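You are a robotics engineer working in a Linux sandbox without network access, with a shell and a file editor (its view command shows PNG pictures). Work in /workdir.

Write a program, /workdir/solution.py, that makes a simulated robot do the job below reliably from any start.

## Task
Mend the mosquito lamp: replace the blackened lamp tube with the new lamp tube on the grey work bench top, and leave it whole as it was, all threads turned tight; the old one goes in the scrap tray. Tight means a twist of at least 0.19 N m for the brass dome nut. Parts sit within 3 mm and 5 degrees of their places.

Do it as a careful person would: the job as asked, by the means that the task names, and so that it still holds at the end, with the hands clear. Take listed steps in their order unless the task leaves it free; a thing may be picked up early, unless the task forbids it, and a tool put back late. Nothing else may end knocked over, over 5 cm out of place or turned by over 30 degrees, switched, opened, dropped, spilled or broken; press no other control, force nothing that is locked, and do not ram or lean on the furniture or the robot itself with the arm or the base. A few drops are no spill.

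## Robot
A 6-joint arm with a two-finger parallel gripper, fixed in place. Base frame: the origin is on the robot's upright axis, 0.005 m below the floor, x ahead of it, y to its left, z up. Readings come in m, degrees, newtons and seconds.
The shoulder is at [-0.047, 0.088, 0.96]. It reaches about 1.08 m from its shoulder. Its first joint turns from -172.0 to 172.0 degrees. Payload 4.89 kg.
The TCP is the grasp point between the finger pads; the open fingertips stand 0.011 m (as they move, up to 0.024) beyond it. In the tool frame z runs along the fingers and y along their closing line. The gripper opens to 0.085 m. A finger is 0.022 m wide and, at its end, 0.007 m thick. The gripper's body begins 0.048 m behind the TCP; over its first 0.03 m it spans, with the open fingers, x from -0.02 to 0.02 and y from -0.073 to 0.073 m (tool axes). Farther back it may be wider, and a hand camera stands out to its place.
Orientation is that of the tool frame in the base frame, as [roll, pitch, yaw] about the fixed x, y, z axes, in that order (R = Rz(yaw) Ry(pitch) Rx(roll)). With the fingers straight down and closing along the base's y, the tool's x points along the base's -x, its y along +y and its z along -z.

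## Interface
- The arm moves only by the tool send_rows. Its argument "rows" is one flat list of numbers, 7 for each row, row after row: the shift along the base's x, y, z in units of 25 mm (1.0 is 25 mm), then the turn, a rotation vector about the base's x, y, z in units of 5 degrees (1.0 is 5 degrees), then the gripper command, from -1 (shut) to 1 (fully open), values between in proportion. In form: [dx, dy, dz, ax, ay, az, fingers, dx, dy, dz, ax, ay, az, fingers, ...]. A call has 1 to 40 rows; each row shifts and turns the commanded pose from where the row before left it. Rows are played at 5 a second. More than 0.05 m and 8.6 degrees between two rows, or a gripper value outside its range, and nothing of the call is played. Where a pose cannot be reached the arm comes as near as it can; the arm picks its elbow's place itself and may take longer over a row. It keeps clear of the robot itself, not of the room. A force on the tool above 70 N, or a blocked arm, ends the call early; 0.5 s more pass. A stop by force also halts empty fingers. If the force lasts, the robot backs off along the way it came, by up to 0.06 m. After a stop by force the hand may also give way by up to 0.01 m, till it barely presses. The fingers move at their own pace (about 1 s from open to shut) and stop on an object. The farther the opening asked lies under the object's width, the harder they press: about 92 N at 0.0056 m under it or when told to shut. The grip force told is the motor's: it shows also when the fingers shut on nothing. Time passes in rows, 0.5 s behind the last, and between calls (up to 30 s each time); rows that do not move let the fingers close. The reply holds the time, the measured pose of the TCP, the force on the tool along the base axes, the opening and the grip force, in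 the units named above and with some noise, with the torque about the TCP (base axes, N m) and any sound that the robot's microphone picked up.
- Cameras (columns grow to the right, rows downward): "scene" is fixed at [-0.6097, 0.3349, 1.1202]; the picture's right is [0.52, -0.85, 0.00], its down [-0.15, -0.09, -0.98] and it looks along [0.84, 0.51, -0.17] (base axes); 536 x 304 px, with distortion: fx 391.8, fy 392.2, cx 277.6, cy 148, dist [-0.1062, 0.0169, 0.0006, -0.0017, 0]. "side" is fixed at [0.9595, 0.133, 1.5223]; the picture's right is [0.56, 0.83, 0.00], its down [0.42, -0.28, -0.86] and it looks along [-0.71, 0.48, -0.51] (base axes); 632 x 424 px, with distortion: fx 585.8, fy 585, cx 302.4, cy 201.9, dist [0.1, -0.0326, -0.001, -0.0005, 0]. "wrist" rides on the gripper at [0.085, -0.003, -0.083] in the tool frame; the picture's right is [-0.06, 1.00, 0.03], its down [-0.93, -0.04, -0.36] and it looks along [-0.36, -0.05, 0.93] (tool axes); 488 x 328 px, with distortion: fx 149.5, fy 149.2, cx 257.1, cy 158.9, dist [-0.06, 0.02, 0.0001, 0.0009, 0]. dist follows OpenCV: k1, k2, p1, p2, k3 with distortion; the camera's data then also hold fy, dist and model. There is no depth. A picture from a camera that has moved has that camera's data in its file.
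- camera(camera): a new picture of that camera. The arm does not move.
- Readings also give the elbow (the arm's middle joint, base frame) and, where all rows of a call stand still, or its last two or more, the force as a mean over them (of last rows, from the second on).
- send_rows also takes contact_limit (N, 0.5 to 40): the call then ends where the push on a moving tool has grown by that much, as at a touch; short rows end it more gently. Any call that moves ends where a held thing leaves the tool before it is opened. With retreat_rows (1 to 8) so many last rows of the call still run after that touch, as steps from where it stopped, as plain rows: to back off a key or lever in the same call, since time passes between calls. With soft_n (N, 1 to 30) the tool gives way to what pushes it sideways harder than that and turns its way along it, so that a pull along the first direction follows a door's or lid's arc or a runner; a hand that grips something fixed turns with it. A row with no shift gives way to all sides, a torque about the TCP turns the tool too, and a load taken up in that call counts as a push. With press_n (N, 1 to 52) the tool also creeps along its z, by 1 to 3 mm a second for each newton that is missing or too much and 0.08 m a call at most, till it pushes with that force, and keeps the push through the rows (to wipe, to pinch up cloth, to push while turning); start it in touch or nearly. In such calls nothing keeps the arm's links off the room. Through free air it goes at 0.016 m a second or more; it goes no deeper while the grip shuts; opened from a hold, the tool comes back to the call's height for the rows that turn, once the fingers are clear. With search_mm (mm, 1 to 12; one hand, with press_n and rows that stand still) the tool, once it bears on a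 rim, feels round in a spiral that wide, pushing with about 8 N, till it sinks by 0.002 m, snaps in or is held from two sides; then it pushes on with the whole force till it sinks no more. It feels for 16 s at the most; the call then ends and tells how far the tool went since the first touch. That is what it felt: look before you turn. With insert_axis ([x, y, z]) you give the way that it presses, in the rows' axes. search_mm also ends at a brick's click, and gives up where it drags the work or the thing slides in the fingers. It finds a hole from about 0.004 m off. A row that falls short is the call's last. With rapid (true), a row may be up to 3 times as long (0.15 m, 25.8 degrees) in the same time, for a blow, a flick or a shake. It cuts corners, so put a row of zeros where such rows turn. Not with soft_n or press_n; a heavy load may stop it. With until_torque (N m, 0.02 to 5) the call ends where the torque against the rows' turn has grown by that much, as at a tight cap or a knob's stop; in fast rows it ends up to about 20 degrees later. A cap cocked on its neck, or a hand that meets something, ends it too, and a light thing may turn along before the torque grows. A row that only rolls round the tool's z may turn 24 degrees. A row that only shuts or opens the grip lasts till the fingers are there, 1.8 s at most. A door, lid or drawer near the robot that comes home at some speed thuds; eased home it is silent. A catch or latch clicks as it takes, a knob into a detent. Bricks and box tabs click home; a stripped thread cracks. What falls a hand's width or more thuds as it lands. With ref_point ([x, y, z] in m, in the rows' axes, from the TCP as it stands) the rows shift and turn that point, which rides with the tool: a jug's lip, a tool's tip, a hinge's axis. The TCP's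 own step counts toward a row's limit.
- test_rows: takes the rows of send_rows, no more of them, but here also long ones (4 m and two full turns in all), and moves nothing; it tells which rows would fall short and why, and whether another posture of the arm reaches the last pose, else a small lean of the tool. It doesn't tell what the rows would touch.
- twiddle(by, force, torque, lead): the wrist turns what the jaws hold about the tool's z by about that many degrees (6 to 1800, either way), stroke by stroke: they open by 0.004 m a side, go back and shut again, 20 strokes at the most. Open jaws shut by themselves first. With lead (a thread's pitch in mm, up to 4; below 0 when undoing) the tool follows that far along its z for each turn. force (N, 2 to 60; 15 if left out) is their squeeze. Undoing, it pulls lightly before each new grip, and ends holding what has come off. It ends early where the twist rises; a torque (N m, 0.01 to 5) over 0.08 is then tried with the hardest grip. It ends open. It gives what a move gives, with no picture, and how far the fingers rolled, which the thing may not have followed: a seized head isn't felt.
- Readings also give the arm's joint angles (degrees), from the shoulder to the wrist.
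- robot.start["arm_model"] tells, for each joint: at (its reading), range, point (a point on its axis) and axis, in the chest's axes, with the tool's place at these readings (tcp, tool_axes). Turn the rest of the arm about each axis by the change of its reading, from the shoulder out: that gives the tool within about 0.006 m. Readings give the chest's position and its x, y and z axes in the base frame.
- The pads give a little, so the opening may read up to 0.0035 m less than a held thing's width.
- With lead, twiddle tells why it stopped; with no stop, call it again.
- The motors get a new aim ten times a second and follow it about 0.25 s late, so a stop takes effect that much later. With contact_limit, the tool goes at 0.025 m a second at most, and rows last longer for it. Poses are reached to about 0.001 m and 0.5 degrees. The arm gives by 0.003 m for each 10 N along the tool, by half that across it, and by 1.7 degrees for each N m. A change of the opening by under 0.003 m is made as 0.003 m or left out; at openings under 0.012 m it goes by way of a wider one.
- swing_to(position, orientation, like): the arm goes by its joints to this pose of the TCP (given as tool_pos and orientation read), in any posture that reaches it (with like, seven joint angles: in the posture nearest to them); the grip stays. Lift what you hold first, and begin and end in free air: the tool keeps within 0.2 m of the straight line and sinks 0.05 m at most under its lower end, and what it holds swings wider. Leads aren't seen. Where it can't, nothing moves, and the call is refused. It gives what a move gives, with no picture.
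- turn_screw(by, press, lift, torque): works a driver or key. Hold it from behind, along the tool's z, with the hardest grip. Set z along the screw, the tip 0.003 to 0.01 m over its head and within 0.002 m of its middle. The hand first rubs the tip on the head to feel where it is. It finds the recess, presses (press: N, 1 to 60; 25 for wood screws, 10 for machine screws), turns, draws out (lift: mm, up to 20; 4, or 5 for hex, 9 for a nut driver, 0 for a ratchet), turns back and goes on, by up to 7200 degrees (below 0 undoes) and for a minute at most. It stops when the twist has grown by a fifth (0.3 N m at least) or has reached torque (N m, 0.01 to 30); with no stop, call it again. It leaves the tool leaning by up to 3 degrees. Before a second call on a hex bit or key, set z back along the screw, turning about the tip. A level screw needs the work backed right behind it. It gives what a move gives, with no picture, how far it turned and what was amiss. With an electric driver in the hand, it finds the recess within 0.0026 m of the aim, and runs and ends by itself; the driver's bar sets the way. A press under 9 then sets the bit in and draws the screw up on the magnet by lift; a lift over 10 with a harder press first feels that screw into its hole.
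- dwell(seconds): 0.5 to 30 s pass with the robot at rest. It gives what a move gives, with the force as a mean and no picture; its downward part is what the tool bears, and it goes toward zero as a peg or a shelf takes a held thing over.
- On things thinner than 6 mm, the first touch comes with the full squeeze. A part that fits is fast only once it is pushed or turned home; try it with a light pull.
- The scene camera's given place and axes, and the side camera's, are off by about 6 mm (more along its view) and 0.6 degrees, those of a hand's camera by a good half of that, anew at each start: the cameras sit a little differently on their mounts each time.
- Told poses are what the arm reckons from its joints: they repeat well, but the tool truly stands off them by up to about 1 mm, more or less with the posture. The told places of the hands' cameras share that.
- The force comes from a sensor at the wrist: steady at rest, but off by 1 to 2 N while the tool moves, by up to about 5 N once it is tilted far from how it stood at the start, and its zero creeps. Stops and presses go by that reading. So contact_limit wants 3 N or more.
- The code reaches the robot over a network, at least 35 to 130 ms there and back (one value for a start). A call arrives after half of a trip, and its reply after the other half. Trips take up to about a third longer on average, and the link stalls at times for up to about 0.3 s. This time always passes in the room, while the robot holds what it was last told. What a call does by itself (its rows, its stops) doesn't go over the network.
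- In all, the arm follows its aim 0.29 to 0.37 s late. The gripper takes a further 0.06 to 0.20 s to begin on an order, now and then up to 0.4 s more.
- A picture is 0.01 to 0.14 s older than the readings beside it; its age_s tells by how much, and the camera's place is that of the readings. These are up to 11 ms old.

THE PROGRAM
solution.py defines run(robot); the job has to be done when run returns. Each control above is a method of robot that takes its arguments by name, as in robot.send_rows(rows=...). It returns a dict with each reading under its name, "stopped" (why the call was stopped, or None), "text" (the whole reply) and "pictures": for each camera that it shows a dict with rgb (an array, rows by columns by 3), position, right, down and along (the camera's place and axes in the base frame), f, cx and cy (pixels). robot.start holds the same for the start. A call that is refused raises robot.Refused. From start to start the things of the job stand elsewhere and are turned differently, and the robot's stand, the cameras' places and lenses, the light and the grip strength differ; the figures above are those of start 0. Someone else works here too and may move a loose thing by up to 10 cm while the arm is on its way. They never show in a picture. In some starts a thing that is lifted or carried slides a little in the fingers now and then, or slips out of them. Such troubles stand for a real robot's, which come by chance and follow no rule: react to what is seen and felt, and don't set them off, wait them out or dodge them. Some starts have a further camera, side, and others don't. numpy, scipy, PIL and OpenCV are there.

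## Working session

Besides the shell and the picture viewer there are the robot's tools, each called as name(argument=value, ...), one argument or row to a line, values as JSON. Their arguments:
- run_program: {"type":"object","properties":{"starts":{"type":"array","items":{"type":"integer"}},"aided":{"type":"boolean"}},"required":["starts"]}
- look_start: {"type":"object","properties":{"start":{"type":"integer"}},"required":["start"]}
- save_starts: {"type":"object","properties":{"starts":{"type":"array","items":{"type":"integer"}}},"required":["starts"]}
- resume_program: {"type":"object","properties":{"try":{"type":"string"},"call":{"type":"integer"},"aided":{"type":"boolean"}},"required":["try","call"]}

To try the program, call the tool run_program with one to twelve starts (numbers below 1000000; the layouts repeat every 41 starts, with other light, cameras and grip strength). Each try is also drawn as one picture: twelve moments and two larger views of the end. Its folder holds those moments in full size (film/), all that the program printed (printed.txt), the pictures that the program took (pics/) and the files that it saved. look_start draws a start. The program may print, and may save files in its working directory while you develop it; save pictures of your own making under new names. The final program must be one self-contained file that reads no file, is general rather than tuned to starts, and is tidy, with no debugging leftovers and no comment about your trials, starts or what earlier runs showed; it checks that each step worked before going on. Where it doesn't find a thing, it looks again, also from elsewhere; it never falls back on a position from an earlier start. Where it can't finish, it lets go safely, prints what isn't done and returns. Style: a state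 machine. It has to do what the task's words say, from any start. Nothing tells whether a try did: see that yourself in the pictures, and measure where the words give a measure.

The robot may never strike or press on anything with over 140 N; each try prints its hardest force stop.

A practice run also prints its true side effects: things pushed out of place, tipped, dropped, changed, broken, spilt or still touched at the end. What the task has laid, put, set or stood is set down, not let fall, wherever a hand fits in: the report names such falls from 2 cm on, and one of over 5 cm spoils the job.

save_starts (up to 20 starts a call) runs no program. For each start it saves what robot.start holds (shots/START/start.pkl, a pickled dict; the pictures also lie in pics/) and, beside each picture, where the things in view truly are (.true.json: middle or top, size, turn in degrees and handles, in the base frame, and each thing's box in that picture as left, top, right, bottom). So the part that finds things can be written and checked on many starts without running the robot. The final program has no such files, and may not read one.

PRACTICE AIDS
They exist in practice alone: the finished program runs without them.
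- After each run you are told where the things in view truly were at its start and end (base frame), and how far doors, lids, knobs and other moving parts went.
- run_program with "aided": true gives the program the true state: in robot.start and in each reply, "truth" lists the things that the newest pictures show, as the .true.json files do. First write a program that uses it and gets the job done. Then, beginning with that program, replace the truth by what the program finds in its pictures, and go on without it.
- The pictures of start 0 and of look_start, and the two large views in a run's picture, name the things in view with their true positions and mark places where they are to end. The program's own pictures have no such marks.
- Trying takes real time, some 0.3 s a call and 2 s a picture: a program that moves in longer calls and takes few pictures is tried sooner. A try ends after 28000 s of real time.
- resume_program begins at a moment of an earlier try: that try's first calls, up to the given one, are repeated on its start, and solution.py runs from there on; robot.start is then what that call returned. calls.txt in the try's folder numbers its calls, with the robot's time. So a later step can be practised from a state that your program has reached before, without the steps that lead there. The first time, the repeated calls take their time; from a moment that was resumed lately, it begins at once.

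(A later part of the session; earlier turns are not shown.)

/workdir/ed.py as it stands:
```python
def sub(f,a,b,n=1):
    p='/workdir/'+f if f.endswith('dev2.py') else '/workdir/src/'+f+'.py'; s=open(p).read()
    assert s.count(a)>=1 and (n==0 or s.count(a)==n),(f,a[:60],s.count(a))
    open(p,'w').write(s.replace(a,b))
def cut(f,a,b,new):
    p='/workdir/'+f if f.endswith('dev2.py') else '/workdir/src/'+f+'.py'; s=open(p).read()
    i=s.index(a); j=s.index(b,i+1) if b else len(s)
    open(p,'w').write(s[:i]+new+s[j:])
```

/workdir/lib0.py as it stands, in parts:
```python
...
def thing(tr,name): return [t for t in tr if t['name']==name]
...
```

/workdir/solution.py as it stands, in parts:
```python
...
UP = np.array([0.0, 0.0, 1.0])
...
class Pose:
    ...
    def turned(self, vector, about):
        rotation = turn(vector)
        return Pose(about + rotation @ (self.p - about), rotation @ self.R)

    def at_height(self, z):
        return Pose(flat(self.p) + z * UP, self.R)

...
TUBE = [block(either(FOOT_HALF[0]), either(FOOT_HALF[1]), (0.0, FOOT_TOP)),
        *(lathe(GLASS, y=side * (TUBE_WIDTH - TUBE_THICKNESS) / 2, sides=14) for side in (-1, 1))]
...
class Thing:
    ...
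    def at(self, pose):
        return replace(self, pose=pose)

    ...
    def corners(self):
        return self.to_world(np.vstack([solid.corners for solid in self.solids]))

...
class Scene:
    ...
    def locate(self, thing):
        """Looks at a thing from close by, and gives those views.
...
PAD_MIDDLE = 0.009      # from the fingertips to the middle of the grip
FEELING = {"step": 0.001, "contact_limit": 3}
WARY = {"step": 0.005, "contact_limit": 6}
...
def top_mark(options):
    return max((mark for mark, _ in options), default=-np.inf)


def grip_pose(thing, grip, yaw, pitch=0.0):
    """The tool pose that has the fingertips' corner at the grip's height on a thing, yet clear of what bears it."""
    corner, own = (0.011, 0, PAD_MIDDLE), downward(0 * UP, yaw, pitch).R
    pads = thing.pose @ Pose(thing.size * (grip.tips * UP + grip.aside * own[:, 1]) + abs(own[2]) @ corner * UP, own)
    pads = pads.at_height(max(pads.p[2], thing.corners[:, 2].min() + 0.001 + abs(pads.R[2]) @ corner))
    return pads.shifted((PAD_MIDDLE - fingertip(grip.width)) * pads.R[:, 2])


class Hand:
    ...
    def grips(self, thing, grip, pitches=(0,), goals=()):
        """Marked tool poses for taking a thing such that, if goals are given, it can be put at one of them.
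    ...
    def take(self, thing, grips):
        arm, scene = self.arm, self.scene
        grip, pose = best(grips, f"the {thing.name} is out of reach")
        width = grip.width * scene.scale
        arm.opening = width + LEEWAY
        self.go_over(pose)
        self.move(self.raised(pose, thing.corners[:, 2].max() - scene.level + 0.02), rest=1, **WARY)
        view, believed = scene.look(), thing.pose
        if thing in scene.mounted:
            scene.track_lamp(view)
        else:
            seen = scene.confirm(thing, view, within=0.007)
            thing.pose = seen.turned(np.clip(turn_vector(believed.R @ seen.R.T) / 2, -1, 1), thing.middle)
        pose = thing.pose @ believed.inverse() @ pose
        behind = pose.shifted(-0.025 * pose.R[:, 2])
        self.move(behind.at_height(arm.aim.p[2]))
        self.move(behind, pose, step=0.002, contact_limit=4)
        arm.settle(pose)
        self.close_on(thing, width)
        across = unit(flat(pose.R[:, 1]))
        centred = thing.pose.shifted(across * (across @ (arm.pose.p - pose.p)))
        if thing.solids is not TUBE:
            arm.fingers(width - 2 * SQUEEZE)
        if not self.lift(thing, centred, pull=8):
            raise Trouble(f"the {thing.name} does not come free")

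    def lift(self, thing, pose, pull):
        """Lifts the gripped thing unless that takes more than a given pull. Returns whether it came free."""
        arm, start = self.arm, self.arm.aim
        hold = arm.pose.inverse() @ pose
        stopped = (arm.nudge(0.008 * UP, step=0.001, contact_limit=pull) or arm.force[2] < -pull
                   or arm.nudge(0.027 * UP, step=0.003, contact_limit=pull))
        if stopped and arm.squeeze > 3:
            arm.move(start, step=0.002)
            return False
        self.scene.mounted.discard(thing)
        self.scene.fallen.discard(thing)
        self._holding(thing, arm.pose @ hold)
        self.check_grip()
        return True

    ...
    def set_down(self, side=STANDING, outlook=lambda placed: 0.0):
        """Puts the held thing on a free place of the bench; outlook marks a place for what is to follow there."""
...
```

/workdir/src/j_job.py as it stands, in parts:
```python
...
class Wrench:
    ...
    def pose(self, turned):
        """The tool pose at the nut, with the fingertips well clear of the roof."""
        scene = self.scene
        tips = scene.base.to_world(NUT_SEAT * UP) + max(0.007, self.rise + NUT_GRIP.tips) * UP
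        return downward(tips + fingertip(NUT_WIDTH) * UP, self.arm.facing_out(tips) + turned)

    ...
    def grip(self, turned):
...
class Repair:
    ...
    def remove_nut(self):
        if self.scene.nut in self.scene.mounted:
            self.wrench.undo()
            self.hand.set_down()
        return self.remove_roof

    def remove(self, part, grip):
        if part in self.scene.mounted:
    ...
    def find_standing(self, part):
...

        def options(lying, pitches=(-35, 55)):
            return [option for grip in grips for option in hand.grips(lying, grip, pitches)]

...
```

```bash
cd /workdir && cat src/h_scene.py; cat dev2.py; cat dev6.py; cat d.sh r.sh ed.py
```

```text
# ---------------------------------------------------------------- keeping track of the things

BENCH_HEIGHT = 0.74     # where the search for the bench top begins
HEADROOM = 0.195        # over the bench top, clear of the whole lamp
OVERVIEW = 0.32         # over the bench top, clear of the leaflet


class Scene:
    """Where the things are, and the looking that keeps this up to date."""

    def __init__(self, arm):
        self.arm = arm
        self.calibration = Calibration()
        self.base = Thing("lamp base", BASE, "green")
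        self.cage = Thing("cage", CAGE, "black or green", sides=CAGE_SIDES)
        self.roof = Thing("roof", ROOF, "green")
        self.nut = Thing("dome nut", NUT, "brass", sides=NUT_SIDES)
        self.new_tube = Thing("new tube", TUBE, "violet", sides=TUBE_SIDES)
        self.old_tube = Thing("blackened tube", TUBE, "black or violet", sides=TUBE_SIDES)
        self.sound_tube = Thing("sound tube", TUBE, "violet")
        self.tray = Thing("scrap tray", TRAY, "red")
        self.parts = [self.base, self.cage, self.roof, self.nut, self.new_tube, self.old_tube, self.sound_tube]
        self.seats = {self.base: 0 * UP, self.cage: BASE_TOP * UP, self.roof: ROOF_SEAT * UP, self.nut: NUT_SEAT * UP}
        self.mounted = set(self.seats)
        self.fallen = set()
        self.level = BENCH_HEIGHT
        self.bench = None
        self.bumps = []

    @property
    def scale(self):
        return self.base.size[0]

    @property
    def lamp(self):
        """The base and all that is mounted on it, as one thing."""
        solids = [Solid(solid.corners + self.seats[part])
                  for part in self.parts if part in self.mounted for solid in part.solids]
        return replace(self.base, name="lamp", solids=solids)

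    def seat(self, part, yaw=0.0):
        return upright(self.base.to_world(self.seats[part]), self.base.pose.yaw + yaw)

    def place_lamp(self, pose, size=None):
        self.base.pose = pose
        for part in self.parts:
            part.size = part.size if size is None else size
        for part in self.mounted:
            part.pose = self.seat(part)

    def others(self, *but):
        left_out = {thing.name for thing in but}
        return [thing for thing in self.parts + [self.tray] if thing.pose is not None and thing.name not in left_out]

    def under(self, position):
        return flat(position) + self.level * UP

    def look(self):
        picture = self.arm.robot.camera(camera="wrist")["pictures"]["wrist"]
        return View(picture, self.arm.pose, self.arm.gap, self.calibration)

    def look_from(self, spot, height, turned=0.0, back=0.0):
        """A view with the empty hand over a spot, or some way back from it toward the camera's side."""
        arm = self.arm
        yaw = arm.facing_out(spot) + turned
        pose = arm.reach.pulled_in(downward(self.under(spot) + height * UP + back * heading(yaw), yaw))
        top = max(pose.p[2], arm.aim.p[2])
        arm.opening = arm.FULL_GAP
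        if arm.move(arm.aim.at_height(top), pose.at_height(top), pose, rest=2):
            raise Trouble("the arm was stopped on its way to a look")
        return self.look()

    def close_views(self, spot, turns, back=0.0):
        turns = sorted(turns, reverse=self.arm.reach.posture(self.arm.pose)[1] < 0)
        return [self.look_from(spot, HEADROOM + 0.012, turned, back) for turned in turns]

    def wide_views(self, spot, spread):
        out = unit(flat(spot - self.arm.reach.shoulder))
        steps = ((-0.6, 0), (-0.5, 1), (0.6, 1), (0.7, 0), (0.6, -1), (-0.5, -1))
        return [self.look_from(spot + spread * (ahead * out + aside * np.cross(UP, out)), OVERVIEW)
                for ahead, aside in steps]

    def subject(self, thing):
        """A thing as it is looked for, and the things that may hide it; the base is sought with all that is on it."""
        return (self.lamp, self.others(*self.mounted)) if thing is self.base else (thing, self.others(thing))

    def likeliest_lamp(self, views, spot):
        lamp = replace(self.lamp, size=np.ones(3))
        starts = [lamp.at(pose @ upright(0 * UP, yaw))
                  for pose in lamp_poses(views, spot, 0.6) for yaw in range(0, 180, 30)]
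        return best_fit(starts, views, leeway(lift=0.015, size=0.03), searches=(10, 8, 6, 4, 3, 2))[1]

    def recognise(self, thing, views, spot, radius, enough=CREDIBLE):
        """The thing as the views show it within a radius of a spot, or None."""
        shape, others = self.subject(thing)
        starts = guesses(shape, views, self.under(spot), radius, others)
        starts = [start for start in starts if not self.clashes(start, others)][:3] + [shape]
        yaws = (0, 45, 90, 135) if thing.solids is TUBE else (0,) if thing is self.nut else (-25, 0, 25)
        starts = [start.at(start.pose.turned(yaw * UP, start.middle)) for start in starts for yaw in yaws]
        if thing in self.seats and span(thing.pose.p - self.seat(thing).p) < 0.04:
            starts.append(shape.at(self.seat(thing)))
        doubt = leeway(stretch=0.08 * (thing is self.tray), yaw=20.0 * (thing is not self.nut))
        score, found = best_fit(starts, views, doubt, others)
        if thing in self.fallen or thing.sides and score < CREDIBLE:
            rival_score, rival = best_fit(self.tumbled(thing, views, spot, radius), views, leeway(), others)
            if rival_score > max(score, CREDIBLE + CLEARLY):
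                score, found = rival_score, rival
        stayed = fit(shape, views, doubt / 3, others, searches=(3, 2, 2))
        if self.bench and credit(stayed, views, others) > max(PLAUSIBLE, score - CLEARLY):
            return stayed
        return found if score > enough and not self.clashes(found, others) else None

    def tumbled(self, thing, views, spot, radius):
        """The thing's likeliest poses on each of its sides, tried every way round at whatever is new on the bench."""
        sought, others, starts = replace(thing, colour="any") if self.bench else thing, self.others(thing), []
        for side in (STANDING,) + thing.sides:
            places = [thing.at(guess.pose) for guess in guesses(sought, views, self.under(spot), radius, others, side)
                      if not self.bench or self.bench.near_bare(guess.middle) > 0.99]
            for place in [place for place in places if not self.clashes(place, others)][:3]:
                tried = [slid_onto_edges(thing.at(place.pose.turned(yaw * UP, place.middle)), views, others)
                         for yaw in range(0, 360, 6)]
                starts += [start for _, start in sorted(tried, key=lambda option: -option[0])[:15]]
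        return starts

    def clashes(self, thing, others):
        """Whether a thing would stand on the bench where something else does."""
        if thing.corners[:, 2].min() > self.level + 0.007:
            return False
        foot = self.under(thing.middle) + 0.005 * UP
        return any(other.distance([foot])[0] < 0 for other in others) or self.bench and self.bench.is_clutter(thing)

    def adopt(self, thing, found):
        """Takes over a sighting. The things look the same when turned half round, so the nearer way round is kept."""
        pose = found.pose
        if thing.pose is not None and pose.R[:, 0] @ thing.pose.R[:, 0] < 0:
            pose = pose @ upright(0 * UP, 180)
        if thing is self.base:
            unmoved = span(pose.p - thing.pose.p) < 0.002
            self.place_lamp(Pose(thing.pose.p, pose.R) if unmoved else pose)
            return
        thing.pose, thing.size = pose, found.size
        self.mounted.discard(thing)
        if thing in self.seats and np.linalg.norm(pose.p - self.seat(thing).p) < 0.004:
            self.mounted.add(thing)

    def open_sides(self, thing):
        """Two turns of the wrist at which the other things hide a thing least."""
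        shape, others = self.subject(thing)

        def unseen(turned):
            eye = self.under(shape.middle) + 0.085 * heading(self.arm.facing_out(shape.middle) + turned) + 0.29 * UP
            return sum(other.hides(eye, shape.corners, 0.005).mean() for other in others)
        return min(((middle - 50, middle + 50) for middle in (0, -45, 45, -90, 90)),
                   key=lambda turns: round(sum(map(unseen, turns)), 1))

    def locate(self, thing):
        """Looks at a thing from close by, and gives those views.

        If it has gone, searches ever more widely, and at last follows up a faint sighting."""
        spot, spreads = thing.middle, [0.1, 0.22]
        for _ in range(5):
            views = self.close_views(spot, self.open_sides(thing))
            if thing in self.fallen or glare(thing, views) > 0.25:
                views += self.close_views(spot, (-120, 0, 120))
            found = self.recognise(thing, views, spot, 0.13)
            if found and span(found.middle - spot) < 0.03:
                self.adopt(thing, found)
                return views
            while not found and spreads:
                spread = spreads.pop(0)
                found = self.recognise(thing, self.wide_views(spot, spread), spot, 1.8 * spread)
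            found = found or self.bench and self.recognise(thing, views, spot, 0.13, PLAUSIBLE)
            if not found:
                break
            self.adopt(thing, found)
            spot = thing.middle
        raise Trouble(f"the {thing.name} is not to be found")

    def confirm(self, thing, view, within=0.005):
        """Checks in a view that a thing is where it is believed to be, and gives its pose as seen there."""
        shape, others = self.subject(thing)
        doubt = leeway(shift=0.005, yaw=10.0 * (thing is not self.nut))
        found = fit(shape, [view], doubt / 3, others, searches=(3, 2, 2))
        score, rival = best_fit([found], [view], doubt, others)
        if score > credit(found, [view], others) + CLEARLY:
            found = rival
        if span(found.middle - shape.middle) > within or credit(found, [view], others) < PLAUSIBLE:
            raise Trouble(f"the {shape.name} is not where it was")
        return found.pose

    def track_lamp(self, view):
        """Checks that the lamp has stayed. One view tells its yaw well, but its place less well than is known."""
        self.place_lamp(Pose(self.base.pose.p, self.confirm(self.base, view, within=0.007).R))

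    def tray_cover(self):
        """Looks at the tray, and gives the share of its floor that something covers."""
        views = self.locate(self.tray)
        floor = self.tray.to_world(lattice(0.01 * UP, 0.05, 0, 0.002) * (1, 0.6, 1))
        redness = [sample(view.tints(0.8)[0], view.pixels(floor)) for view in views]
        return np.mean([red < 0.35 * np.median(red) for red in redness])

    def comfort(self, pose, opening, *but):
        """A mark for a hand pose, 0 at best: room on the way down to it counts most, then a wrist in mid range.

        It also counts against a pose if the hand has met something there in much the same posture."""
        hand = Thing("hand", swept_hand(round(opening, 3), tuple(pose.R[2].round(2))), pose=pose)
        mark = -0.00005 * abs(self.arm.reach.posture(pose)[1]) - (hand.corners[:, 2].min() < self.level)
        mark -= 0.5 * max(0.0, self.level + HEADROOM - self.arm.reach.forearm_end(pose)[0][2])
        outlines = np.vstack([thing.outline for thing in self.others(*but)])
        for points, weight in ((outlines, 1.0), (self.bench.clutter, 0.6)):
            room = hand.distance(points[np.linalg.norm((points - pose.p)[:, :2], axis=1) < 0.22]).min(initial=1)
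            mark -= weight * np.interp(room, (-0.05, 0, 0.009, 0.03), (0.14, 0.06, 0.015, 0))
        return mark - 0.04 * sum(span(bump.p - pose.p) < 0.02 and np.linalg.norm(turn_vector(bump.R.T @ pose.R)) < 18
                                 for bump in self.bumps)

    def free_places(self, thing, others, side=STANDING):
        """Marked places for a thing on the bench, the best first.

        A good one has room all round, is near the lamp, and is away from the edge, the tray and the new tube."""
        bench, reach = self.bench, self.arm.reach
        spare = reach.radius(self.level + 0.14) - bench.distance(reach.shoulder)
        crowding = sum(weight * np.maximum(room + np.ptp(thing.corners[:, 2]) - bench.distance(other.pose.p), 0)
                       for other, room, weight in ((self.tray, 0.08, 0.2), (self.new_tube, 0.015, 0.3)))
        appeal = (0.2 * np.minimum(bench.depth(bench.top), 0.11) + 0.3 * np.minimum(spare, 0.04)
                  - 0.06 * bench.distance(self.base.pose.p) - crowding)
        places = []
        for yaw, margin in bench.margins(thing, others, side).items():
            marks = (appeal + np.minimum(margin, 0.03) + 0.2) * (margin > 0.004) * (spare > 0)
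            places += [(marks[cell], upright(bench.spots[cell], yaw)) for cell in peaks(marks, 7)[:3]]
        return sorted(places, key=lambda place: -place[0])

    def prospects(self, newcomer, *but):
        """A mark for the room that a newcomer on the bench leaves for the big parts that are still to come off."""
        total, others = 0.0, self.others(*but) + [newcomer]
        for part in (self.roof, self.cage):
            if part in self.mounted and self.new_tube not in self.mounted:
                for mark, pose in self.free_places(part, others)[:1]:
                    total, others = total + mark, others + [part.at(pose)]
        return total


# ================================================================ DEV LOGGING
import pickle, traceback, time as _time
_NAMES={'lamp base':'mosquito lamp base','lamp':'mosquito lamp base','cage':'lamp cage','roof':'lamp roof','dome nut':'brass dome nut','new tube':'lamp tube','blackened tube':'blackened lamp tube','scrap tray':'scrap tray'}
_G={'log':[],'txt':[],'truth':[],'job':None}
def _say(*a):
    _G['txt'].append('%6.1f #%d '%(_G['job'].arm.reading['t'],_G['job'].arm.robot.n)+' '.join(str(x) for x in a))
def _f(v,k=1e3): return '['+' '.join('%.1f'%(x*k) for x in v)+']'
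def _err(th):
    T=[t for t in _G['truth'] if t['name']==_NAMES.get(th.name) and 'centre' in t]
    if not T or th.pose is None: return ''
    m=_G['job'].scene.base.at(th.pose).middle if th.name=='lamp' else th.middle
    t=min(T,key=lambda t:np.linalg.norm(np.array(t['centre'])-m))
    return 'ERR%s yaw %.1f tilt %.1f/%s'%(_f(m-t['centre']),wrap(th.pose.yaw-t['yaw'],180) if th.name!='dome nut' else 0,th.pose.tilt,t['tilt'])
class _Robot:
    def __init__(s,r): s.r=r; s.start=r.start; s.Refused=r.Refused; s.n=0
    def camera(s,**k):
        r=s.r.camera(**k); s.n+=1; J=_G['job']; _G['truth']=r.get('truth',[])
        S=J.scene
        _G['log'].append(dict(r,**{x:J.arm.reading[x] for x in ('tool_pos','orientation','finger_gap','t')},tag=_G.get('state'),mount=S.calibration.mount.copy(),grey=S.calibration.grey.copy(),level=S.level,held=J.hand.held and J.hand.held.name,
            belief={t.name:(t.pose.p,t.pose.R,t.size,t in S.mounted) for t in S.others()}))
        return r
    def send_rows(s,**k):
        r=s.r.send_rows(**k); s.n+=1
        snd=[l for l in r['text'].split('\n') if 'sound' in l.lower() or 'heard' in l.lower()]
        if r['stopped'] or snd or np.linalg.norm(r['contact_force'])>20: _say('      stop',(r['stopped'] or '')[:70],r['contact_force'],'z %.4f'%(r['tool_pos'][2]-_G['job'].scene.level),snd or '')
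        return r
def _wrap(cls,name,after=None,before=None):
    f=getattr(cls,name) if cls else globals()[name]
    def g(*a,**k):
        if before: before(*a,**k)
        r=f(*a,**k)
        if after: after(r,*a,**k)
        return r
    g.__name__=name
    if cls: setattr(cls,name,g)
    else: globals()[name]=g
for _n,_v in list(vars(Repair).items()):
    if callable(_v) and _v.__code__.co_argcount==1 and _n not in ('run',):
        _wrap(Repair,_n,before=lambda s,_n=_n:(_G.update(state=_n),_say('STATE',_n)))
_G['cr']=[]
_wrap(None,'agreement',lambda r,th,v,o=():_G['cr'].append([r,None,th]))
_wrap(None,'likeness',lambda r,th,*a:_G['cr'] and _G['cr'][-1][2] is th and _G['cr'][-1].__setitem__(1,r))
def _crs(n=4):
    out=[]
    for a,l,t in sorted(_G['cr'],key=lambda c:-c[0]):
        if all(np.linalg.norm(t.middle-o[2].middle)>0.006 or abs(wrap(t.pose.yaw-o[2].pose.yaw,180))>15 for o in out): out.append((a,l,t))
    return ' '.join('%.2f/%.2f@%.0f'%(a,l or 0,1e3*np.linalg.norm(t.middle-out[0][2].middle)) for a,l,t in out[:n])
_clr=lambda *a,**k:_G['cr'].clear()
_wrap(Scene,'recognise',lambda r,s,th,v,*a,**k:_say('  recognise',th.name,'pic',len(_G['log'])-1,len(v),_crs(),_err(r) if r else 'NONE'),_clr)
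_conf=Scene.confirm
def _confirm(s,th,*a,**k):
    _G['cr'].clear(); r=None
    try:
        r=_conf(s,th,*a,**k); return r
    finally: _say('  confirm',th.name,'pic',len(_G['log'])-1,'%.2f'%_G['cr'][-1][0],_crs(2),*(('d',_f((r.p-th.pose.p)[:2]),'%.1f'%wrap(r.yaw-th.pose.yaw),_err(th.at(r))) if r else ('FAILED',_err(th))))
Scene.confirm=_confirm
def _b4(s,*a,**k): _G['cr'].clear(); _G['hold']=s.hold; _G['was']=replace(s.held)
_wrap(Hand,'study',lambda r,s,*a,**k:_say('  study',s.held.name,'pic',len(_G['log'])-1,' '.join('%.2f'%c[0] for c in _G['cr']),_err(_G['was']),'' if np.linalg.norm(s.hold.p-_G['hold'].p)<0.001 and np.linalg.norm(turn_vector(s.hold.R@_G['hold'].R.T))<3 else 'SLID %s %s -> %s'%(_f(s.hold.p-_G['hold'].p),_f(turn_vector(s.hold.R@_G['hold'].R.T),1),_err(s.held))),_b4)
_wrap(Hand,'close_on',lambda r,s,th,w,*a:th.name=='dome nut' and th in s.scene.mounted or _say('  close',th.name,'gap-w %.1f'%((s.arm.gap-w)*1e3),s.arm.squeeze,s.arm.force,'j6 %.0f'%s.arm.reach.posture(s.arm.pose)[1]))
_wrap(Hand,'touch',lambda r,s,*a:_say('    touch',r,s.held and ('bottom %.1f'%((s.held.pose.p[2]-s.scene.level)*1e3)+(' seat '+_f(s.scene.seat(s.held).inverse().apply(s.held.pose.p)) if s.held in s.scene.seats and span(s.held.pose.p-s.scene.base.pose.p)<0.04 else ''))))
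_wrap(Wrench,'feel_axis',lambda r,s:_G['ax'].append('%.1f'%(span(s.scene.base.pose.p-_G['b'])*1e3)),lambda s:_G.update(b=s.scene.base.pose.p,ax=_G.get('ax',[])))
for _n in ('undo','run_down','tighten'): _wrap(Wrench,_n,lambda r,s,*a,_n=_n:_say('  wrench',_n,r,'rise %.1f'%(s.rise*1e3),'axis',' '.join(_G.pop('ax',[])),s.arm.force,s.arm.squeeze,_err(s.scene.base)))
_wrap(Arm,'roll',lambda r,s,d,*a,**k:d==-2 and _G.setdefault('ax',[]).append('%.2f'%s.twist))
def _ny(*a):
    T={t['name']:t for t in _G['truth'] if 'centre' in t}
    if 'brass dome nut' in T and 'mosquito lamp base' in T: _say('  nutyaw %.0f'%wrap(T['brass dome nut']['yaw']-T['mosquito lamp base']['yaw']))
_wrap(Wrench,'approach',lambda r,s,t:_G['state']=='tighten_nut' and _ny())
_wrap(Repair,'inspect',lambda r,s:_ny())
_wrap(Arm,'press',lambda r,s,**k:(lambda J:_say('    search' if k else '    press',s.force,_f(J.scene.seat(J.hand.held).inverse().apply((s.pose@J.hand.hold).p))))(_G['job']))
_wrap(Scene,'tray_cover',lambda r,s:_say('  cover %.2f'%r))
_wrap(Wrench,'comes_off',lambda r,s:_say('    comes_off',r))
_wrap(None,'sootiness',lambda r,*a:_say('    soot %.2f'%r))
_wrap(Repair,'measure_lamp',lambda r,s:_say('  lamp',_err(s.scene.base),'scale %.3f'%s.scene.scale,_f(s.scene.calibration.mount[:3]),_f(s.scene.calibration.mount[3:],1)))
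_wrap(Repair,'find_lamp',lambda r,s:_say('  found',_crs(),_err(s.scene.base)),_clr)
_wrap(Hand,'take',before=lambda s,th,g:g and _say('  take',th.name,'mark %.0f'%(1e3*top_mark(g)),'pitch %.0f'%np.degrees(np.arcsin(best(g,'')[1].R[2,0]))))
_print=print
def print(*a):
    _say('PRINT',*a); _print(*a)
def run(robot):
    J=_G['job']=Repair(_Robot(robot))
    try:
        J.run()
        J.scene.look(); J.arm.robot.camera(camera='scene')
        _say('END',[(t['name'][-6:],t['centre'],t['yaw'],t['tilt']) for t in _G['truth'] if t['name'] in _NAMES.values() and 'centre' in t])
    except BaseException:
        _say(traceback.format_exc()); _print(traceback.format_exc()[-600:])
    finally:
        open('dev.txt','w').write('\n'.join(_G['txt'])+'\n'); pickle.dump(_G['log'],open('log.pkl','wb'))

# ===== practice only: let a part fall to try the recovery
_G['fell']=set()
def _fall(r,s,pose):
    th=s.held
    k=KK
    if th and th.name in (('dome nut','blackened tube'),('cage','new tube'))[k] and th.name not in _G['fell']:
        _G['fell'].add(th.name)
        goal=s.parking_place(STANDING,lambda p:0); s.go_over(s.tool_for(goal))
        s.arm.move(s.raised(s.tool_for(goal),0.08 if th.name!='dome nut' else 0.15).turned(15*heading(np.random.uniform(0,360)),s.arm.aim.p-0.15*UP),rest=2)
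        s.arm.fingers(s.arm.gap+0.005); _say('FALL',th.name); s.check_grip()
_wrap(Hand,'go_over',_fall)
#!/bin/sh
# d.sh RUN [grep -v pattern]
cut -c1-190 runs/$1/dev.txt | sed 's/the force on the tool changed by as much as was.*//; s/stopped in row/r/' | grep -v "${2:-XXXX}"
#!/bin/sh
sed -n '/FALL/,$p' runs/$1/dev.txt | grep "FALL\|PRINT\|stop \|touch\|$2" | grep -v "STATE" | sed 's/stopped in row/r/; s/the force on the tool chan[a-z ]*//; s/ [0-9.]*\/[0-9.]*@[1-9][0-9]*//g' | cut -c8-150 | sed -n "${3:-1,40}p"
def sub(f,a,b,n=1):
    p='/workdir/'+f if f.endswith('dev2.py') else '/workdir/src/'+f+'.py'; s=open(p).read()
    assert s.count(a)>=1 and (n==0 or s.count(a)==n),(f,a[:60],s.count(a))
    open(p,'w').write(s.replace(a,b))
def cut(f,a,b,new):
    p='/workdir/'+f if f.endswith('dev2.py') else '/workdir/src/'+f+'.py'; s=open(p).read()
    i=s.index(a); j=s.index(b,i+1) if b else len(s)
    open(p,'w').write(s[:i]+new+s[j:])
```

```bash
cd /workdir && cp -r src src_bak_051 && python - <<'E'
from ed import *
sub('i_hand','''FEELING = {''','''DEEPEST = 0.027         # from a thing's top to the middle of the grip, with the palm still clear
FEELING = {''')
sub('i_hand','''    pads = pads.at_height(max(pads.p[2], thing.corners[:, 2].min() + 0.001 + abs(pads.R[2]) @ corner))
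''','''    heights = thing.corners[:, 2]
    pads = pads.at_height(max(pads.p[2], heights.max() - DEEPEST, heights.min() + 0.001 + abs(pads.R[2]) @ corner))
''')
sub('i_hand','''        if thing.solids is not TUBE:
''','''        if thing.solids is not TUBE or thing.lies:
''')
sub('i_hand','''        self.scene.fallen.discard(thing)
''','''        if not thing.lies:
            self.scene.fallen.discard(thing)
''')
cut('j_job','''        def options(lying, pitches=(-35, 55)):''','''        hand.set_down()
        scene.locate(part)

    def scrap''','''        def by_top(lying):
            return [option for grip in grips for option in hand.grips(lying, grip, (-35, 55))]

        def ease(lying):
            return top_mark(by_top(lying))

        scene.locate(part)
        if not part.lies:
            return
        if part is scene.cage:
            part.pose = max(part, part.at(part.pose.turned(180 * UP, part.middle)), key=ease).pose
        from_above = [option for grip in grips for share in (1.0, 0.7, 0.4) for option
                      in hand.grips(part, replace(grip, tips=share * grip.tips), (-110, -90, -70, 70, 90, 110))]
        if ease(part) < min(top_mark(from_above), -0.04):
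            hand.take(part, from_above)
            hand.set_down(part.side, ease)
            scene.locate(part)
        hand.take(part, by_top(part))
''')
E
sed -n '/def find_standing/,/def scrap_old/p' src/j_job.py; (cat src/*.py dev2.py dev6.py; echo KK=1) > solution.py; python -c "import solution"
```

```text
    def find_standing(self, part):
        """Finds a loose part. If it has toppled, takes it by its top with a leaning hand and stands it up.

        One that lies too cramped for that is first laid on a free place."""
        scene, hand = self.scene, self.hand
        grips = {scene.cage: (CAGE_BY_END, CAGE_BY_WALL), scene.nut: (NUT_GRIP,)}.get(part, (TUBE_GRIP, TUBE_PINCH))

        def by_top(lying):
            return [option for grip in grips for option in hand.grips(lying, grip, (-35, 55))]

        def ease(lying):
            return top_mark(by_top(lying))

        scene.locate(part)
        if not part.lies:
            return
        if part is scene.cage:
            part.pose = max(part, part.at(part.pose.turned(180 * UP, part.middle)), key=ease).pose
        from_above = [option for grip in grips for share in (1.0, 0.7, 0.4) for option
                      in hand.grips(part, replace(grip, tips=share * grip.tips), (-110, -90, -70, 70, 90, 110))]
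        if ease(part) < min(top_mark(from_above), -0.04):
            hand.take(part, from_above)
            hand.set_down(part.side, ease)
            scene.locate(part)
        hand.take(part, by_top(part))
        hand.set_down()
        scene.locate(part)

    def scrap_old_tube(self):
```

run_program(
  starts=[340,341,342,343,344,345],
  aided=true,
)

```text
start 340: the program ran to its end; ended at 1713 s after 566 calls; force stops 0; side effects: none; picture: runs/052_start340/film.png
truly, at the start (base frame, m): mosquito lamp base middle [0.28, 0.606, 0.819], turned -11.0 degrees; lamp tube middle [0.15, 0.606, 0.788], turned -39.0 degrees; lamp tube middle [0.259, 0.61, 0.807], turned -11.0 degrees; lamp cage middle [0.28, 0.606, 0.814], turned -11.0 degrees; lamp roof middle [0.28, 0.606, 0.873], turned -11.0 degrees; brass dome nut middle [0.28, 0.606, 0.896], turned -30.0 degrees; blackened lamp tube middle [0.302, 0.602, 0.807], turned -11.0 degrees; scrap tray top [0.346, 0.763, 0.745], turned 5.0 degrees
truly, at the end (base frame, m): mosquito lamp base middle [0.28, 0.606, 0.819], turned -10.0 degrees; lamp tube middle [0.302, 0.602, 0.807], turned 170.0 degrees; lamp tube middle [0.259, 0.61, 0.807], turned -10.0 degrees; lamp cage middle [0.069, 0.75, 0.781], turned 107.0 degrees; lamp roof middle [0.121, 0.707, 0.752], turned -45.0 degrees; brass dome nut middle [0.217, 0.726, 0.751], turned 101.0 degrees; blackened lamp tube middle [0.35, 0.761, 0.752], turned -175.0 degrees; scrap tray top [0.346, 0.763, 0.745], turned 5.0 degrees; tennis ball middle [-0.113, 0.727, 0.778], turned -35.0 degrees; brown lost property dish middle [-0.113, 0.727, 0.753], turned -35.0 degrees; yellow pump head middle [-0.172, 0.803, 0.752], turned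 4.0 degrees; pink pump middle [-0.171, 0.918, 0.803], turned -11.0 degrees; thumb nut middle [-0.23, 0.698, 0.751], turned 21.0 degrees; lamp leaflet middle [0.193, 0.993, 0.877], turned -2.0 degrees; teal pump head middle [-0.215, 0.864, 0.752], turned -19.0 degrees; yellow pump middle [-0.224, 0.928, 0.803], turned -11.0 degrees
remove_cage: the cage slipped out
fit_new_tube: the new tube slipped out
fit_new_tube: the new tube is not where it was
fit_cage: the hand met something on its way
fit_cage: the hand met something on its way
fit_cage: the hand met something on its way
fit_cage: the hand met something on its way
fit_cage: the hand met something on its way
fit_cage: the hand met something on its way
Not done: the cage is not on the lamp; the roof is not on the lamp; the dome nut is not on the lamp; the dome nut is not tightened

start 341: the program ran to its end; ended at 1471 s after 480 calls; force stops 0; side effects: mz tube a broken; ball was pushed out of place; picture: runs/052_start341/film.png
truly, at the start (base frame, m): mosquito lamp base middle [0.45, 0.499, 0.814], turned -50.0 degrees; lamp tube middle [0.332, 0.607, 0.781], turned -35.0 degrees; lamp tube middle [0.436, 0.516, 0.801], turned -50.0 degrees; lamp cage middle [0.45, 0.499, 0.808], turned -50.0 degrees; lamp roof middle [0.45, 0.499, 0.87], turned -50.0 degrees; brass dome nut middle [0.45, 0.499, 0.892], turned -50.0 degrees; blackened lamp tube middle [0.465, 0.481, 0.801], turned -50.0 degrees; scrap tray top [0.453, 0.687, 0.736], turned 122.0 degrees
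truly, at the end (base frame, m): mosquito lamp base middle [0.45, 0.499, 0.814], turned -50.0 degrees; lamp tube middle [6.218, 14.148, -60.039], turned 116.0 degrees; lamp tube middle [0.436, 0.516, 0.801], turned -50.0 degrees; lamp cage middle [0.19, 0.784, 0.784], turned 169.0 degrees; lamp roof middle [0.61, 0.634, 0.744], turned -75.0 degrees; brass dome nut middle [0.546, 0.555, 0.743], turned 111.0 degrees; blackened lamp tube middle [0.45, 0.691, 0.744], turned -58.0 degrees; scrap tray top [0.453, 0.687, 0.736], turned 122.0 degrees
remove_cage: the cage slipped out
remove_cage: the cage is not to be found
fit_new_tube: the new tube slipped out
fit_new_tube: the new tube is not to be found
fit_new_tube: the new tube is not to be found
fit_new_tube: the new tube is not to be found
fit_new_tube: the new tube is not to be found
fit_new_tube: the new tube is not to be found
Not done: the new tube is not on the lamp; the cage is not on the lamp; the roof is not on the lamp; the dome nut is not on the lamp; the dome nut is not tightened

start 342: the program ran to its end; ended at 1562 s after 499 calls; force stops 0; side effects: sd gel head was pushed out of place; picture: runs/052_start342/film.png
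truly, at the start (base frame, m): mosquito lamp base middle [0.219, 0.775, 0.82], turned -7.0 degrees; lamp tube middle [0.085, 0.817, 0.788], turned 58.0 degrees; lamp tube middle [0.196, 0.778, 0.808], turned -7.0 degrees; lamp cage middle [0.219, 0.775, 0.815], turned -7.0 degrees; lamp roof middle [0.219, 0.775, 0.877], turned -7.0 degrees; brass dome nut middle [0.219, 0.775, 0.901], turned -58.0 degrees; blackened lamp tube middle [0.241, 0.772, 0.808], turned -7.0 degrees; scrap tray top [0.224, 0.629, 0.743], turned 114.0 degrees; tennis ball middle [-0.082, 0.656, 0.776], turned -58.0 degrees; brown lost property dish middle [-0.082, 0.656, 0.752], turned -58.0 degrees; thumb nut middle [-0.223, 0.715, 0.75], turned -19.0 degrees; yellow pump head middle [-0.176, 0.742, 0.75], turned 3.0 degrees; teal pump head middle [-0.234, 0.789, 0.75], turned 7.0 degrees; thumb nut middle [-0.371, 0.735, 0.75], turned 11.0 degrees
truly, at the end (base frame, m): mosquito lamp base middle [0.219, 0.775, 0.82], turned -7.0 degrees; lamp tube middle [0.241, 0.772, 0.808], turned 172.0 degrees; lamp tube middle [0.196, 0.778, 0.808], turned -7.0 degrees; lamp cage middle [-0.233, 0.802, 0.766], turned 133.0 degrees; lamp roof middle [0.075, 0.639, 0.751], turned 1.0 degrees; brass dome nut middle [0.331, 0.672, 0.749], turned -110.0 degrees; blackened lamp tube middle [0.223, 0.635, 0.75], turned -66.0 degrees; scrap tray top [0.224, 0.629, 0.743], turned 114.0 degrees; pink pump middle [-0.177, 0.9, 0.803], turned -11.0 degrees; yellow pump middle [-0.231, 0.91, 0.803], turned -11.0 degrees; yellow pump head middle [-0.176, 0.742, 0.75], turned 3.0 degrees; teal pump middle [-0.285, 0.92, 0.803], turned -11.0 degrees; thumb nut middle [-0.223, 0.715, 0.75], turned -19.0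 degrees; teal pump head middle [-0.303, 0.827, 0.75], turned -7.0 degrees; tennis ball middle [-0.082, 0.656, 0.776], turned -58.0 degrees; pink pump head middle [-0.345, 0.864, 0.75], turned -42.0 degrees
remove_cage: the cage slipped out
fit_new_tube: the new tube slipped out
fit_cage: the hand met something on its way
fit_cage: the hand met something on its way
fit_cage: the hand met something on its way
fit_cage: the hand met something on its way
fit_cage: the hand met something on its way
fit_cage: the hand met something on its way
Not done: the cage is not on the lamp; the roof is not on the lamp; the dome nut is not on the lamp; the dome nut is not tightened

start 343: the program ran to its end; ended at 1702 s after 659 calls; force stops 0; side effects: none; picture: runs/052_start343/film.png
truly, at the start (base frame, m): mosquito lamp base middle [0.014, 0.886, 0.823], turned 2.0 degrees; lamp tube middle [-0.004, 0.779, 0.792], turned 136.0 degrees; lamp tube middle [-0.007, 0.886, 0.811], turned 2.0 degrees; lamp cage middle [0.014, 0.886, 0.818], turned 2.0 degrees; lamp roof middle [0.014, 0.886, 0.877], turned 2.0 degrees; brass dome nut middle [0.014, 0.886, 0.898], turned -128.0 degrees; blackened lamp tube middle [0.036, 0.887, 0.811], turned 2.0 degrees; scrap tray top [0.18, 0.883, 0.749], turned 15.0 degrees
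truly, at the end (base frame, m): mosquito lamp base middle [0.014, 0.887, 0.823], turned -4.0 degrees; lamp tube middle [0.035, 0.886, 0.811], turned -5.0 degrees; lamp tube middle [-0.008, 0.889, 0.811], turned -4.0 degrees; lamp cage middle [0.014, 0.887, 0.818], turned -4.0 degrees; lamp roof middle [0.014, 0.888, 0.876], turned -4.0 degrees; brass dome nut middle [0.014, 0.887, 0.898], turned 68.0 degrees; blackened lamp tube middle [0.178, 0.88, 0.756], turned 15.0 degrees; scrap tray top [0.184, 0.884, 0.749], turned 15.0 degrees; lamp leaflet middle [-0.039, 1.097, 0.883], turned 3.0 degrees; scrap tray middle [0.184, 0.884, 0.759], turned 15.0 degrees
remove_cage: the cage slipped out
fit_new_tube: the new tube slipped out
fit_new_tube: the hand met something on its way
fit_new_tube: the new tube is not where it was
The lamp is mended; its nut took a twist of 0.30 N m.

start 344: the program ran to its end; ended at 1110 s after 373 calls; force stops 0; side effects: none; picture: runs/052_start344/film.png
truly, at the start (base frame, m): mosquito lamp base middle [0.111, 0.664, 0.824], turned -51.0 degrees; lamp tube middle [-0.067, 0.873, 0.792], turned 23.0 degrees; lamp tube middle [0.097, 0.682, 0.812], turned -51.0 degrees; lamp cage middle [0.111, 0.664, 0.819], turned -51.0 degrees; lamp roof middle [0.111, 0.664, 0.88], turned -51.0 degrees; brass dome nut middle [0.111, 0.664, 0.904], turned 158.0 degrees; blackened lamp tube middle [0.125, 0.647, 0.812], turned -51.0 degrees; scrap tray top [0.338, 0.704, 0.748], turned -1.0 degrees; tennis ball middle [-0.115, 0.678, 0.781], turned 12.0 degrees; thumb nut middle [-0.276, 0.672, 0.755], turned -66.0 degrees; brown lost property dish middle [-0.115, 0.678, 0.757], turned 12.0 degrees
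truly, at the end (base frame, m): mosquito lamp base middle [0.111, 0.664, 0.824], turned -51.0 degrees; lamp tube middle [0.009, 0.697, 0.751], turned -116.0 degrees; lamp tube middle [0.097, 0.681, 0.812], turned -51.0 degrees; lamp cage middle [0.169, 0.889, 0.783], turned -91.0 degrees; lamp roof middle [0.207, 0.832, 0.756], turned -30.0 degrees; brass dome nut middle [0.191, 0.745, 0.754], turned -91.0 degrees; blackened lamp tube middle [0.338, 0.703, 0.755], turned 1.0 degrees; scrap tray top [0.338, 0.704, 0.748], turned -1.0 degrees; tennis ball middle [-0.115, 0.678, 0.781], turned 12.0 degrees; brown lost property dish middle [-0.115, 0.678, 0.757], turned 12.0 degrees; yellow pump head middle [-0.198, 0.827, 0.754], turned -58.0 degrees; pink pump middle [-0.203, 0.894, 0.801], turned -12.0 degrees; teal pump head middle [-0.243, 0.767, 0.754], turned -42.0 degrees; yellow pump middle [-0.251, 0.904, 0.801], turned -12.0 degrees; thumb nut middle [-0.276, 0.672, 0.755], turned -66.0 degrees; lamp leaflet middle [0.167, 1.041, 0.875], turned -18.0 degrees
remove_cage: the cage slipped out
fit_new_tube: the new tube slipped out
fit_new_tube: the hand met something on its way
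fit_new_tube: the hand met something on its way
fit_new_tube: the hand met something on its way
fit_new_tube: the hand met something on its way
fit_new_tube: the hand met something on its way
Not done: the new tube is not on the lamp; the cage is not on the lamp; the roof is not on the lamp; the dome nut is not on the lamp; the dome nut is not tightened

start 345: the program ran to its end; ended at 2038 s after 646 calls; force stops 0; side effects: mz cage on the floor; picture: runs/052_start345/film.png
truly, at the start (base frame, m): mosquito lamp base middle [0.534, 0.579, 0.827], turned -38.0 degrees; lamp tube middle [0.511, 0.766, 0.795], turned 41.0 degrees; lamp tube middle [0.516, 0.593, 0.814], turned -38.0 degrees; lamp cage middle [0.534, 0.579, 0.821], turned -38.0 degrees; lamp roof middle [0.534, 0.579, 0.881], turned -38.0 degrees; brass dome nut middle [0.534, 0.579, 0.903], turned -38.0 degrees; blackened lamp tube middle [0.551, 0.566, 0.814], turned -38.0 degrees; scrap tray top [0.674, 0.653, 0.751], turned -128.0 degrees
truly, at the end (base frame, m): mosquito lamp base middle [0.534, 0.579, 0.827], turned -38.0 degrees; lamp tube middle [0.552, 0.566, 0.814], turned -38.0 degrees; lamp tube middle [0.516, 0.593, 0.814], turned -38.0 degrees; lamp cage middle [-0.24, 0.136, 0.052], turned 150.0 degrees; lamp roof middle [0.678, 0.475, 0.759], turned 45.0 degrees; brass dome nut middle [0.566, 0.683, 0.758], turned 87.0 degrees; blackened lamp tube middle [0.67, 0.646, 0.758], turned -127.0 degrees; scrap tray top [0.674, 0.653, 0.751], turned -128.0 degrees; scrap tray middle [0.674, 0.653, 0.761], turned -128.0 degrees
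remove_cage: the cage slipped out
remove_cage: the cage is not to be found
fit_new_tube: the new tube slipped out
fit_cage: the cage is not to be found
fit_cage: the cage is not to be found
fit_cage: the cage is not to be found
fit_cage: the cage is not to be found
fit_cage: the cage is not to be found
fit_cage: the cage is not to be found
Not done: the cage is not on the lamp; the roof is not on the lamp; the dome nut is not on the lamp; the dome nut is not tightened
```

```bash
cd /workdir && sed -n '/STATE fit_cage/,$p' runs/052_start340/dev.txt | grep -v STATE | cut -c1-170 | head -30; echo; sed -n '/FALL new/,$p' runs/052_start344/dev.txt | grep -v STATE | cut -c1-170 | head -30
```

```text
1269.5 #446   recognise cage pic 110 5 0.48/0.92@0 0.45/0.90@20 0.44/0.86@27 0.40/0.74@21 ERR[1.6 -2.3 -14.7] yaw 1.3 tilt 90.0/87
1269.5 #446   take cage mark -10 pitch -0
1308.3 #449   confirm cage pic 111 0.56 0.56/0.96@0 0.51/0.96@26 d [-0.5 0.3] -1.2 ERR[0.8 -0.9 -14.7] yaw 0.1 tilt 90.0/87
1309.5 #451       stop stopped in row 5: the force on the tool changed by as much as was aske [0.4, 0.6, -0.1] z 0.0915 
1311.1 #451 PRINT fit_cage: the hand met something on its way
1325.2 #458   recognise lamp base pic 113 2 0.74/0.24@0 0.37/0.37@28 0.37/0.37@29 0.33/0.29@0 ERR[0.3 -0.6 -0.2] yaw -0.5 tilt 0.0/0
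1347.3 #468   recognise cage pic 118 5 0.46/0.94@0 0.43/0.92@21 0.43/0.86@27 0.40/0.82@15 ERR[1.2 -1.0 -14.7] yaw 0.3 tilt 90.0/87
1347.3 #468   take cage mark -25 pitch -20
1385.2 #471   confirm cage pic 119 0.59 0.59/0.85@0 0.49/0.86@25 d [0.7 -0.1] -1.2 ERR[1.6 -0.1 -14.7] yaw -0.9 tilt 90.0/86
1386.3 #473       stop stopped in row 3: the force on the tool changed by as much as was aske [1.3, -0.2, -0.2] z 0.0941 
1387.6 #473 PRINT fit_cage: the hand met something on its way
1402.2 #480   recognise lamp base pic 121 2 0.75/0.22@0 0.38/0.37@29 0.37/0.35@28 0.33/0.31@1 ERR[0.3 -0.7 -0.2] yaw -0.5 tilt 0.0/0
1424.6 #490   recognise cage pic 126 5 0.44/0.94@0 0.43/0.86@26 0.41/0.92@21 0.40/0.93@18 ERR[0.8 -0.8 -14.7] yaw 1.2 tilt 90.0/86
1424.6 #490   take cage mark -32 pitch -0
1468.1 #493   confirm cage pic 127 0.67 0.67/0.85@0 0.53/0.80@21 d [0.5 0.1] -1.0 ERR[1.0 0.2 -14.7] yaw 0.2 tilt 90.0/86
1469.3 #495       stop stopped in row 5: the force on the tool changed by as much as was aske [-1.1, 0.6, 0.8] z 0.0913 
1471.0 #495 PRINT fit_cage: the hand met something on its way
1485.5 #502   recognise lamp base pic 129 2 0.74/0.24@0 0.37/0.38@29 0.36/0.36@28 0.32/0.29@0 ERR[0.3 -0.7 -0.2] yaw -0.5 tilt 0.0/0
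1507.8 #512   recognise cage pic 134 5 0.46/0.94@0 0.42/0.91@20 0.38/0.92@18 0.38/0.91@29 ERR[0.7 -1.2 -14.7] yaw 0.9 tilt 90.0/86
1507.8 #512   take cage mark -34 pitch 20
1547.2 #515   confirm cage pic 135 0.65 0.65/0.99@0 0.65/0.97@21 d [-1.8 -0.3] 0.2 ERR[-1.0 -1.6 -14.7] yaw 1.1 tilt 90.0/86
1548.5 #517       stop stopped in row 5: the force on the tool changed by as much as was aske [0.0, 0.4, -0.5] z 0.0920 
1550.1 #517 PRINT fit_cage: the hand met something on its way
1564.1 #524   recognise lamp base pic 137 2 0.73/0.20@0 0.37/0.37@29 0.36/0.35@28 0.34/0.27@0 ERR[0.5 -0.5 -0.2] yaw -0.5 tilt 0.0/0
1586.4 #534   recognise cage pic 142 5 0.45/0.94@0 0.43/0.93@20 0.42/0.92@18 0.40/0.83@15 ERR[1.2 4.0 -14.7] yaw 0.1 tilt 90.0/86
1586.4 #534   take cage mark -41 pitch -0
1628.3 #537   confirm cage pic 143 0.56 0.56/0.90@0 0.53/0.95@29 d [1.5 -3.9] -1.2 ERR[2.4 1.2 -14.7] yaw -1.1 tilt 90.0/86
1629.5 #539       stop stopped in row 4: the force on the tool changed by as much as was aske [-1.1, 0.8, 0.5] z 0.0935 
1630.9 #539 PRINT fit_cage: the hand met something on its way
1644.7 #546   recognise lamp base pic 145 2 0.73/0.24@0 0.38/0.37@29 0.37/0.36@28 0.33/0.32@0 ERR[0.4 -0.6 -0.2] yaw -0.5 tilt 0.0/0

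 604.3 #237 FALL new tube
 604.3 #237 PRINT fit_new_tube: the new tube slipped out
 628.9 #250   recognise new tube pic 59 5 0.50/0.54@0 0.49/0.57@12 0.46/0.30@3 0.44/0.56@11 ERR[-5.7 5.1 8.1] yaw -89.9 tilt 93.0/92
 679.1 #260   recognise new tube pic 64 5 0.72/0.80@0 0.60/0.00@209 0.54/0.45@11 0.51/0.77@9 ERR[-0.9 1.9 0.8] yaw 1.0 tilt 92.0/92
 716.3 #264   recognise lamp base pic 66 2 0.78/0.46@0 0.45/0.42@31 0.40/0.40@33 0.34/0.47@1 ERR[-0.2 0.9 0.7] yaw 0.3 tilt 0.0/0
 737.0 #274   recognise new tube pic 71 5 0.72/0.81@0 0.53/0.46@11 0.53/0.42@12 0.51/0.79@9 ERR[-0.9 1.9 0.8] yaw 1.1 tilt 92.0/92
 737.0 #274   take new tube mark -83 pitch 2
 779.1 #277   confirm new tube pic 72 0.80 0.80/0.80@0 0.51/0.43@13 d [-0.3 0.3] -0.7 ERR[-0.7 2.0 0.8] yaw 0.4 tilt 92.0/92
 780.2 #279       stop stopped in row 13: the force on the tool changed by as much as was ask [0.1, -1.0, 1.5] z 0.0402 
 783.3 #279 PRINT fit_new_tube: the hand met something on its way
 796.7 #286   recognise lamp base pic 74 2 0.79/0.44@0 0.44/0.42@31 0.40/0.39@33 0.35/0.44@1 ERR[-0.5 0.8 0.7] yaw 0.4 tilt 0.0/0
 817.0 #296   recognise new tube pic 79 5 0.71/0.76@0 0.54/0.00@215 0.53/0.40@12 0.52/0.43@11 ERR[-0.6 1.9 0.8] yaw 0.7 tilt 92.0/92
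 817.0 #296   take new tube mark -88 pitch 22
 859.8 #299   confirm new tube pic 80 0.78 0.78/0.99@0 0.51/0.94@14 d [-0.1 -0.2] -0.2 ERR[-0.5 1.6 0.8] yaw 0.5 tilt 92.0/92
 860.9 #301       stop stopped in row 15: the force on the tool changed by as much as was ask [0.7, -0.3, 3.4] z 0.0368 
 864.3 #301 PRINT fit_new_tube: the hand met something on its way
 879.1 #309   recognise lamp base pic 82 2 0.79/0.47@0 0.45/0.42@31 0.40/0.39@33 0.35/0.48@1 ERR[-0.3 0.9 0.7] yaw 0.3 tilt 0.0/0
 899.5 #319   recognise new tube pic 87 5 0.72/0.79@0 0.55/0.00@215 0.53/0.44@11 0.52/0.41@13 ERR[-0.6 1.9 0.8] yaw 0.6 tilt 92.0/92
 899.5 #319   take new tube mark -91 pitch -2
 939.2 #322   confirm new tube pic 88 0.79 0.79/0.80@0 0.54/0.68@20 d [0.3 0.9] -0.3 ERR[-0.1 2.7 0.8] yaw 0.3 tilt 92.0/92
 940.3 #324       stop stopped in row 14: the force on the tool changed by as much as was ask [0.7, -1.1, 1.7] z 0.0402 
 943.7 #324 PRINT fit_new_tube: the hand met something on its way
 959.2 #331   recognise lamp base pic 90 2 0.79/0.45@0 0.45/0.41@31 0.41/0.39@33 0.34/0.46@1 ERR[-0.5 0.9 0.7] yaw 0.3 tilt 0.0/0
 979.4 #341   recognise new tube pic 95 5 0.71/0.82@0 0.54/0.43@12 0.53/0.45@11 0.51/0.00@216 ERR[-0.4 1.9 0.8] yaw 0.6 tilt 92.0/92
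 979.4 #341   take new tube mark -92 pitch -18
1021.0 #344   confirm new tube pic 96 0.76 0.76/0.93@0 0.44/0.49@13 d [-0.3 -0.1] -0.3 ERR[-0.5 1.7 0.8] yaw 0.3 tilt 92.0/92
1022.1 #346       stop stopped in row 12: the force on the tool changed by as much as was ask [0.8, -1.3, 0.4] z 0.0423 
1025.0 #346 PRINT fit_new_tube: the hand met something on its way
1038.7 #353   recognise lamp base pic 98 2 0.79/0.43@0 0.45/0.42@31 0.40/0.39@33 0.34/0.43@2 ERR[-0.2 0.9 0.7] yaw 0.3 tilt 0.0/0
1059.8 #363   recognise new tube pic 103 5 0.71/0.96@0 0.54/0.52@11 0.52/0.50@13 0.51/0.92@9 ERR[-0.5 1.9 0.8] yaw 0.6 tilt 92.0/92
```

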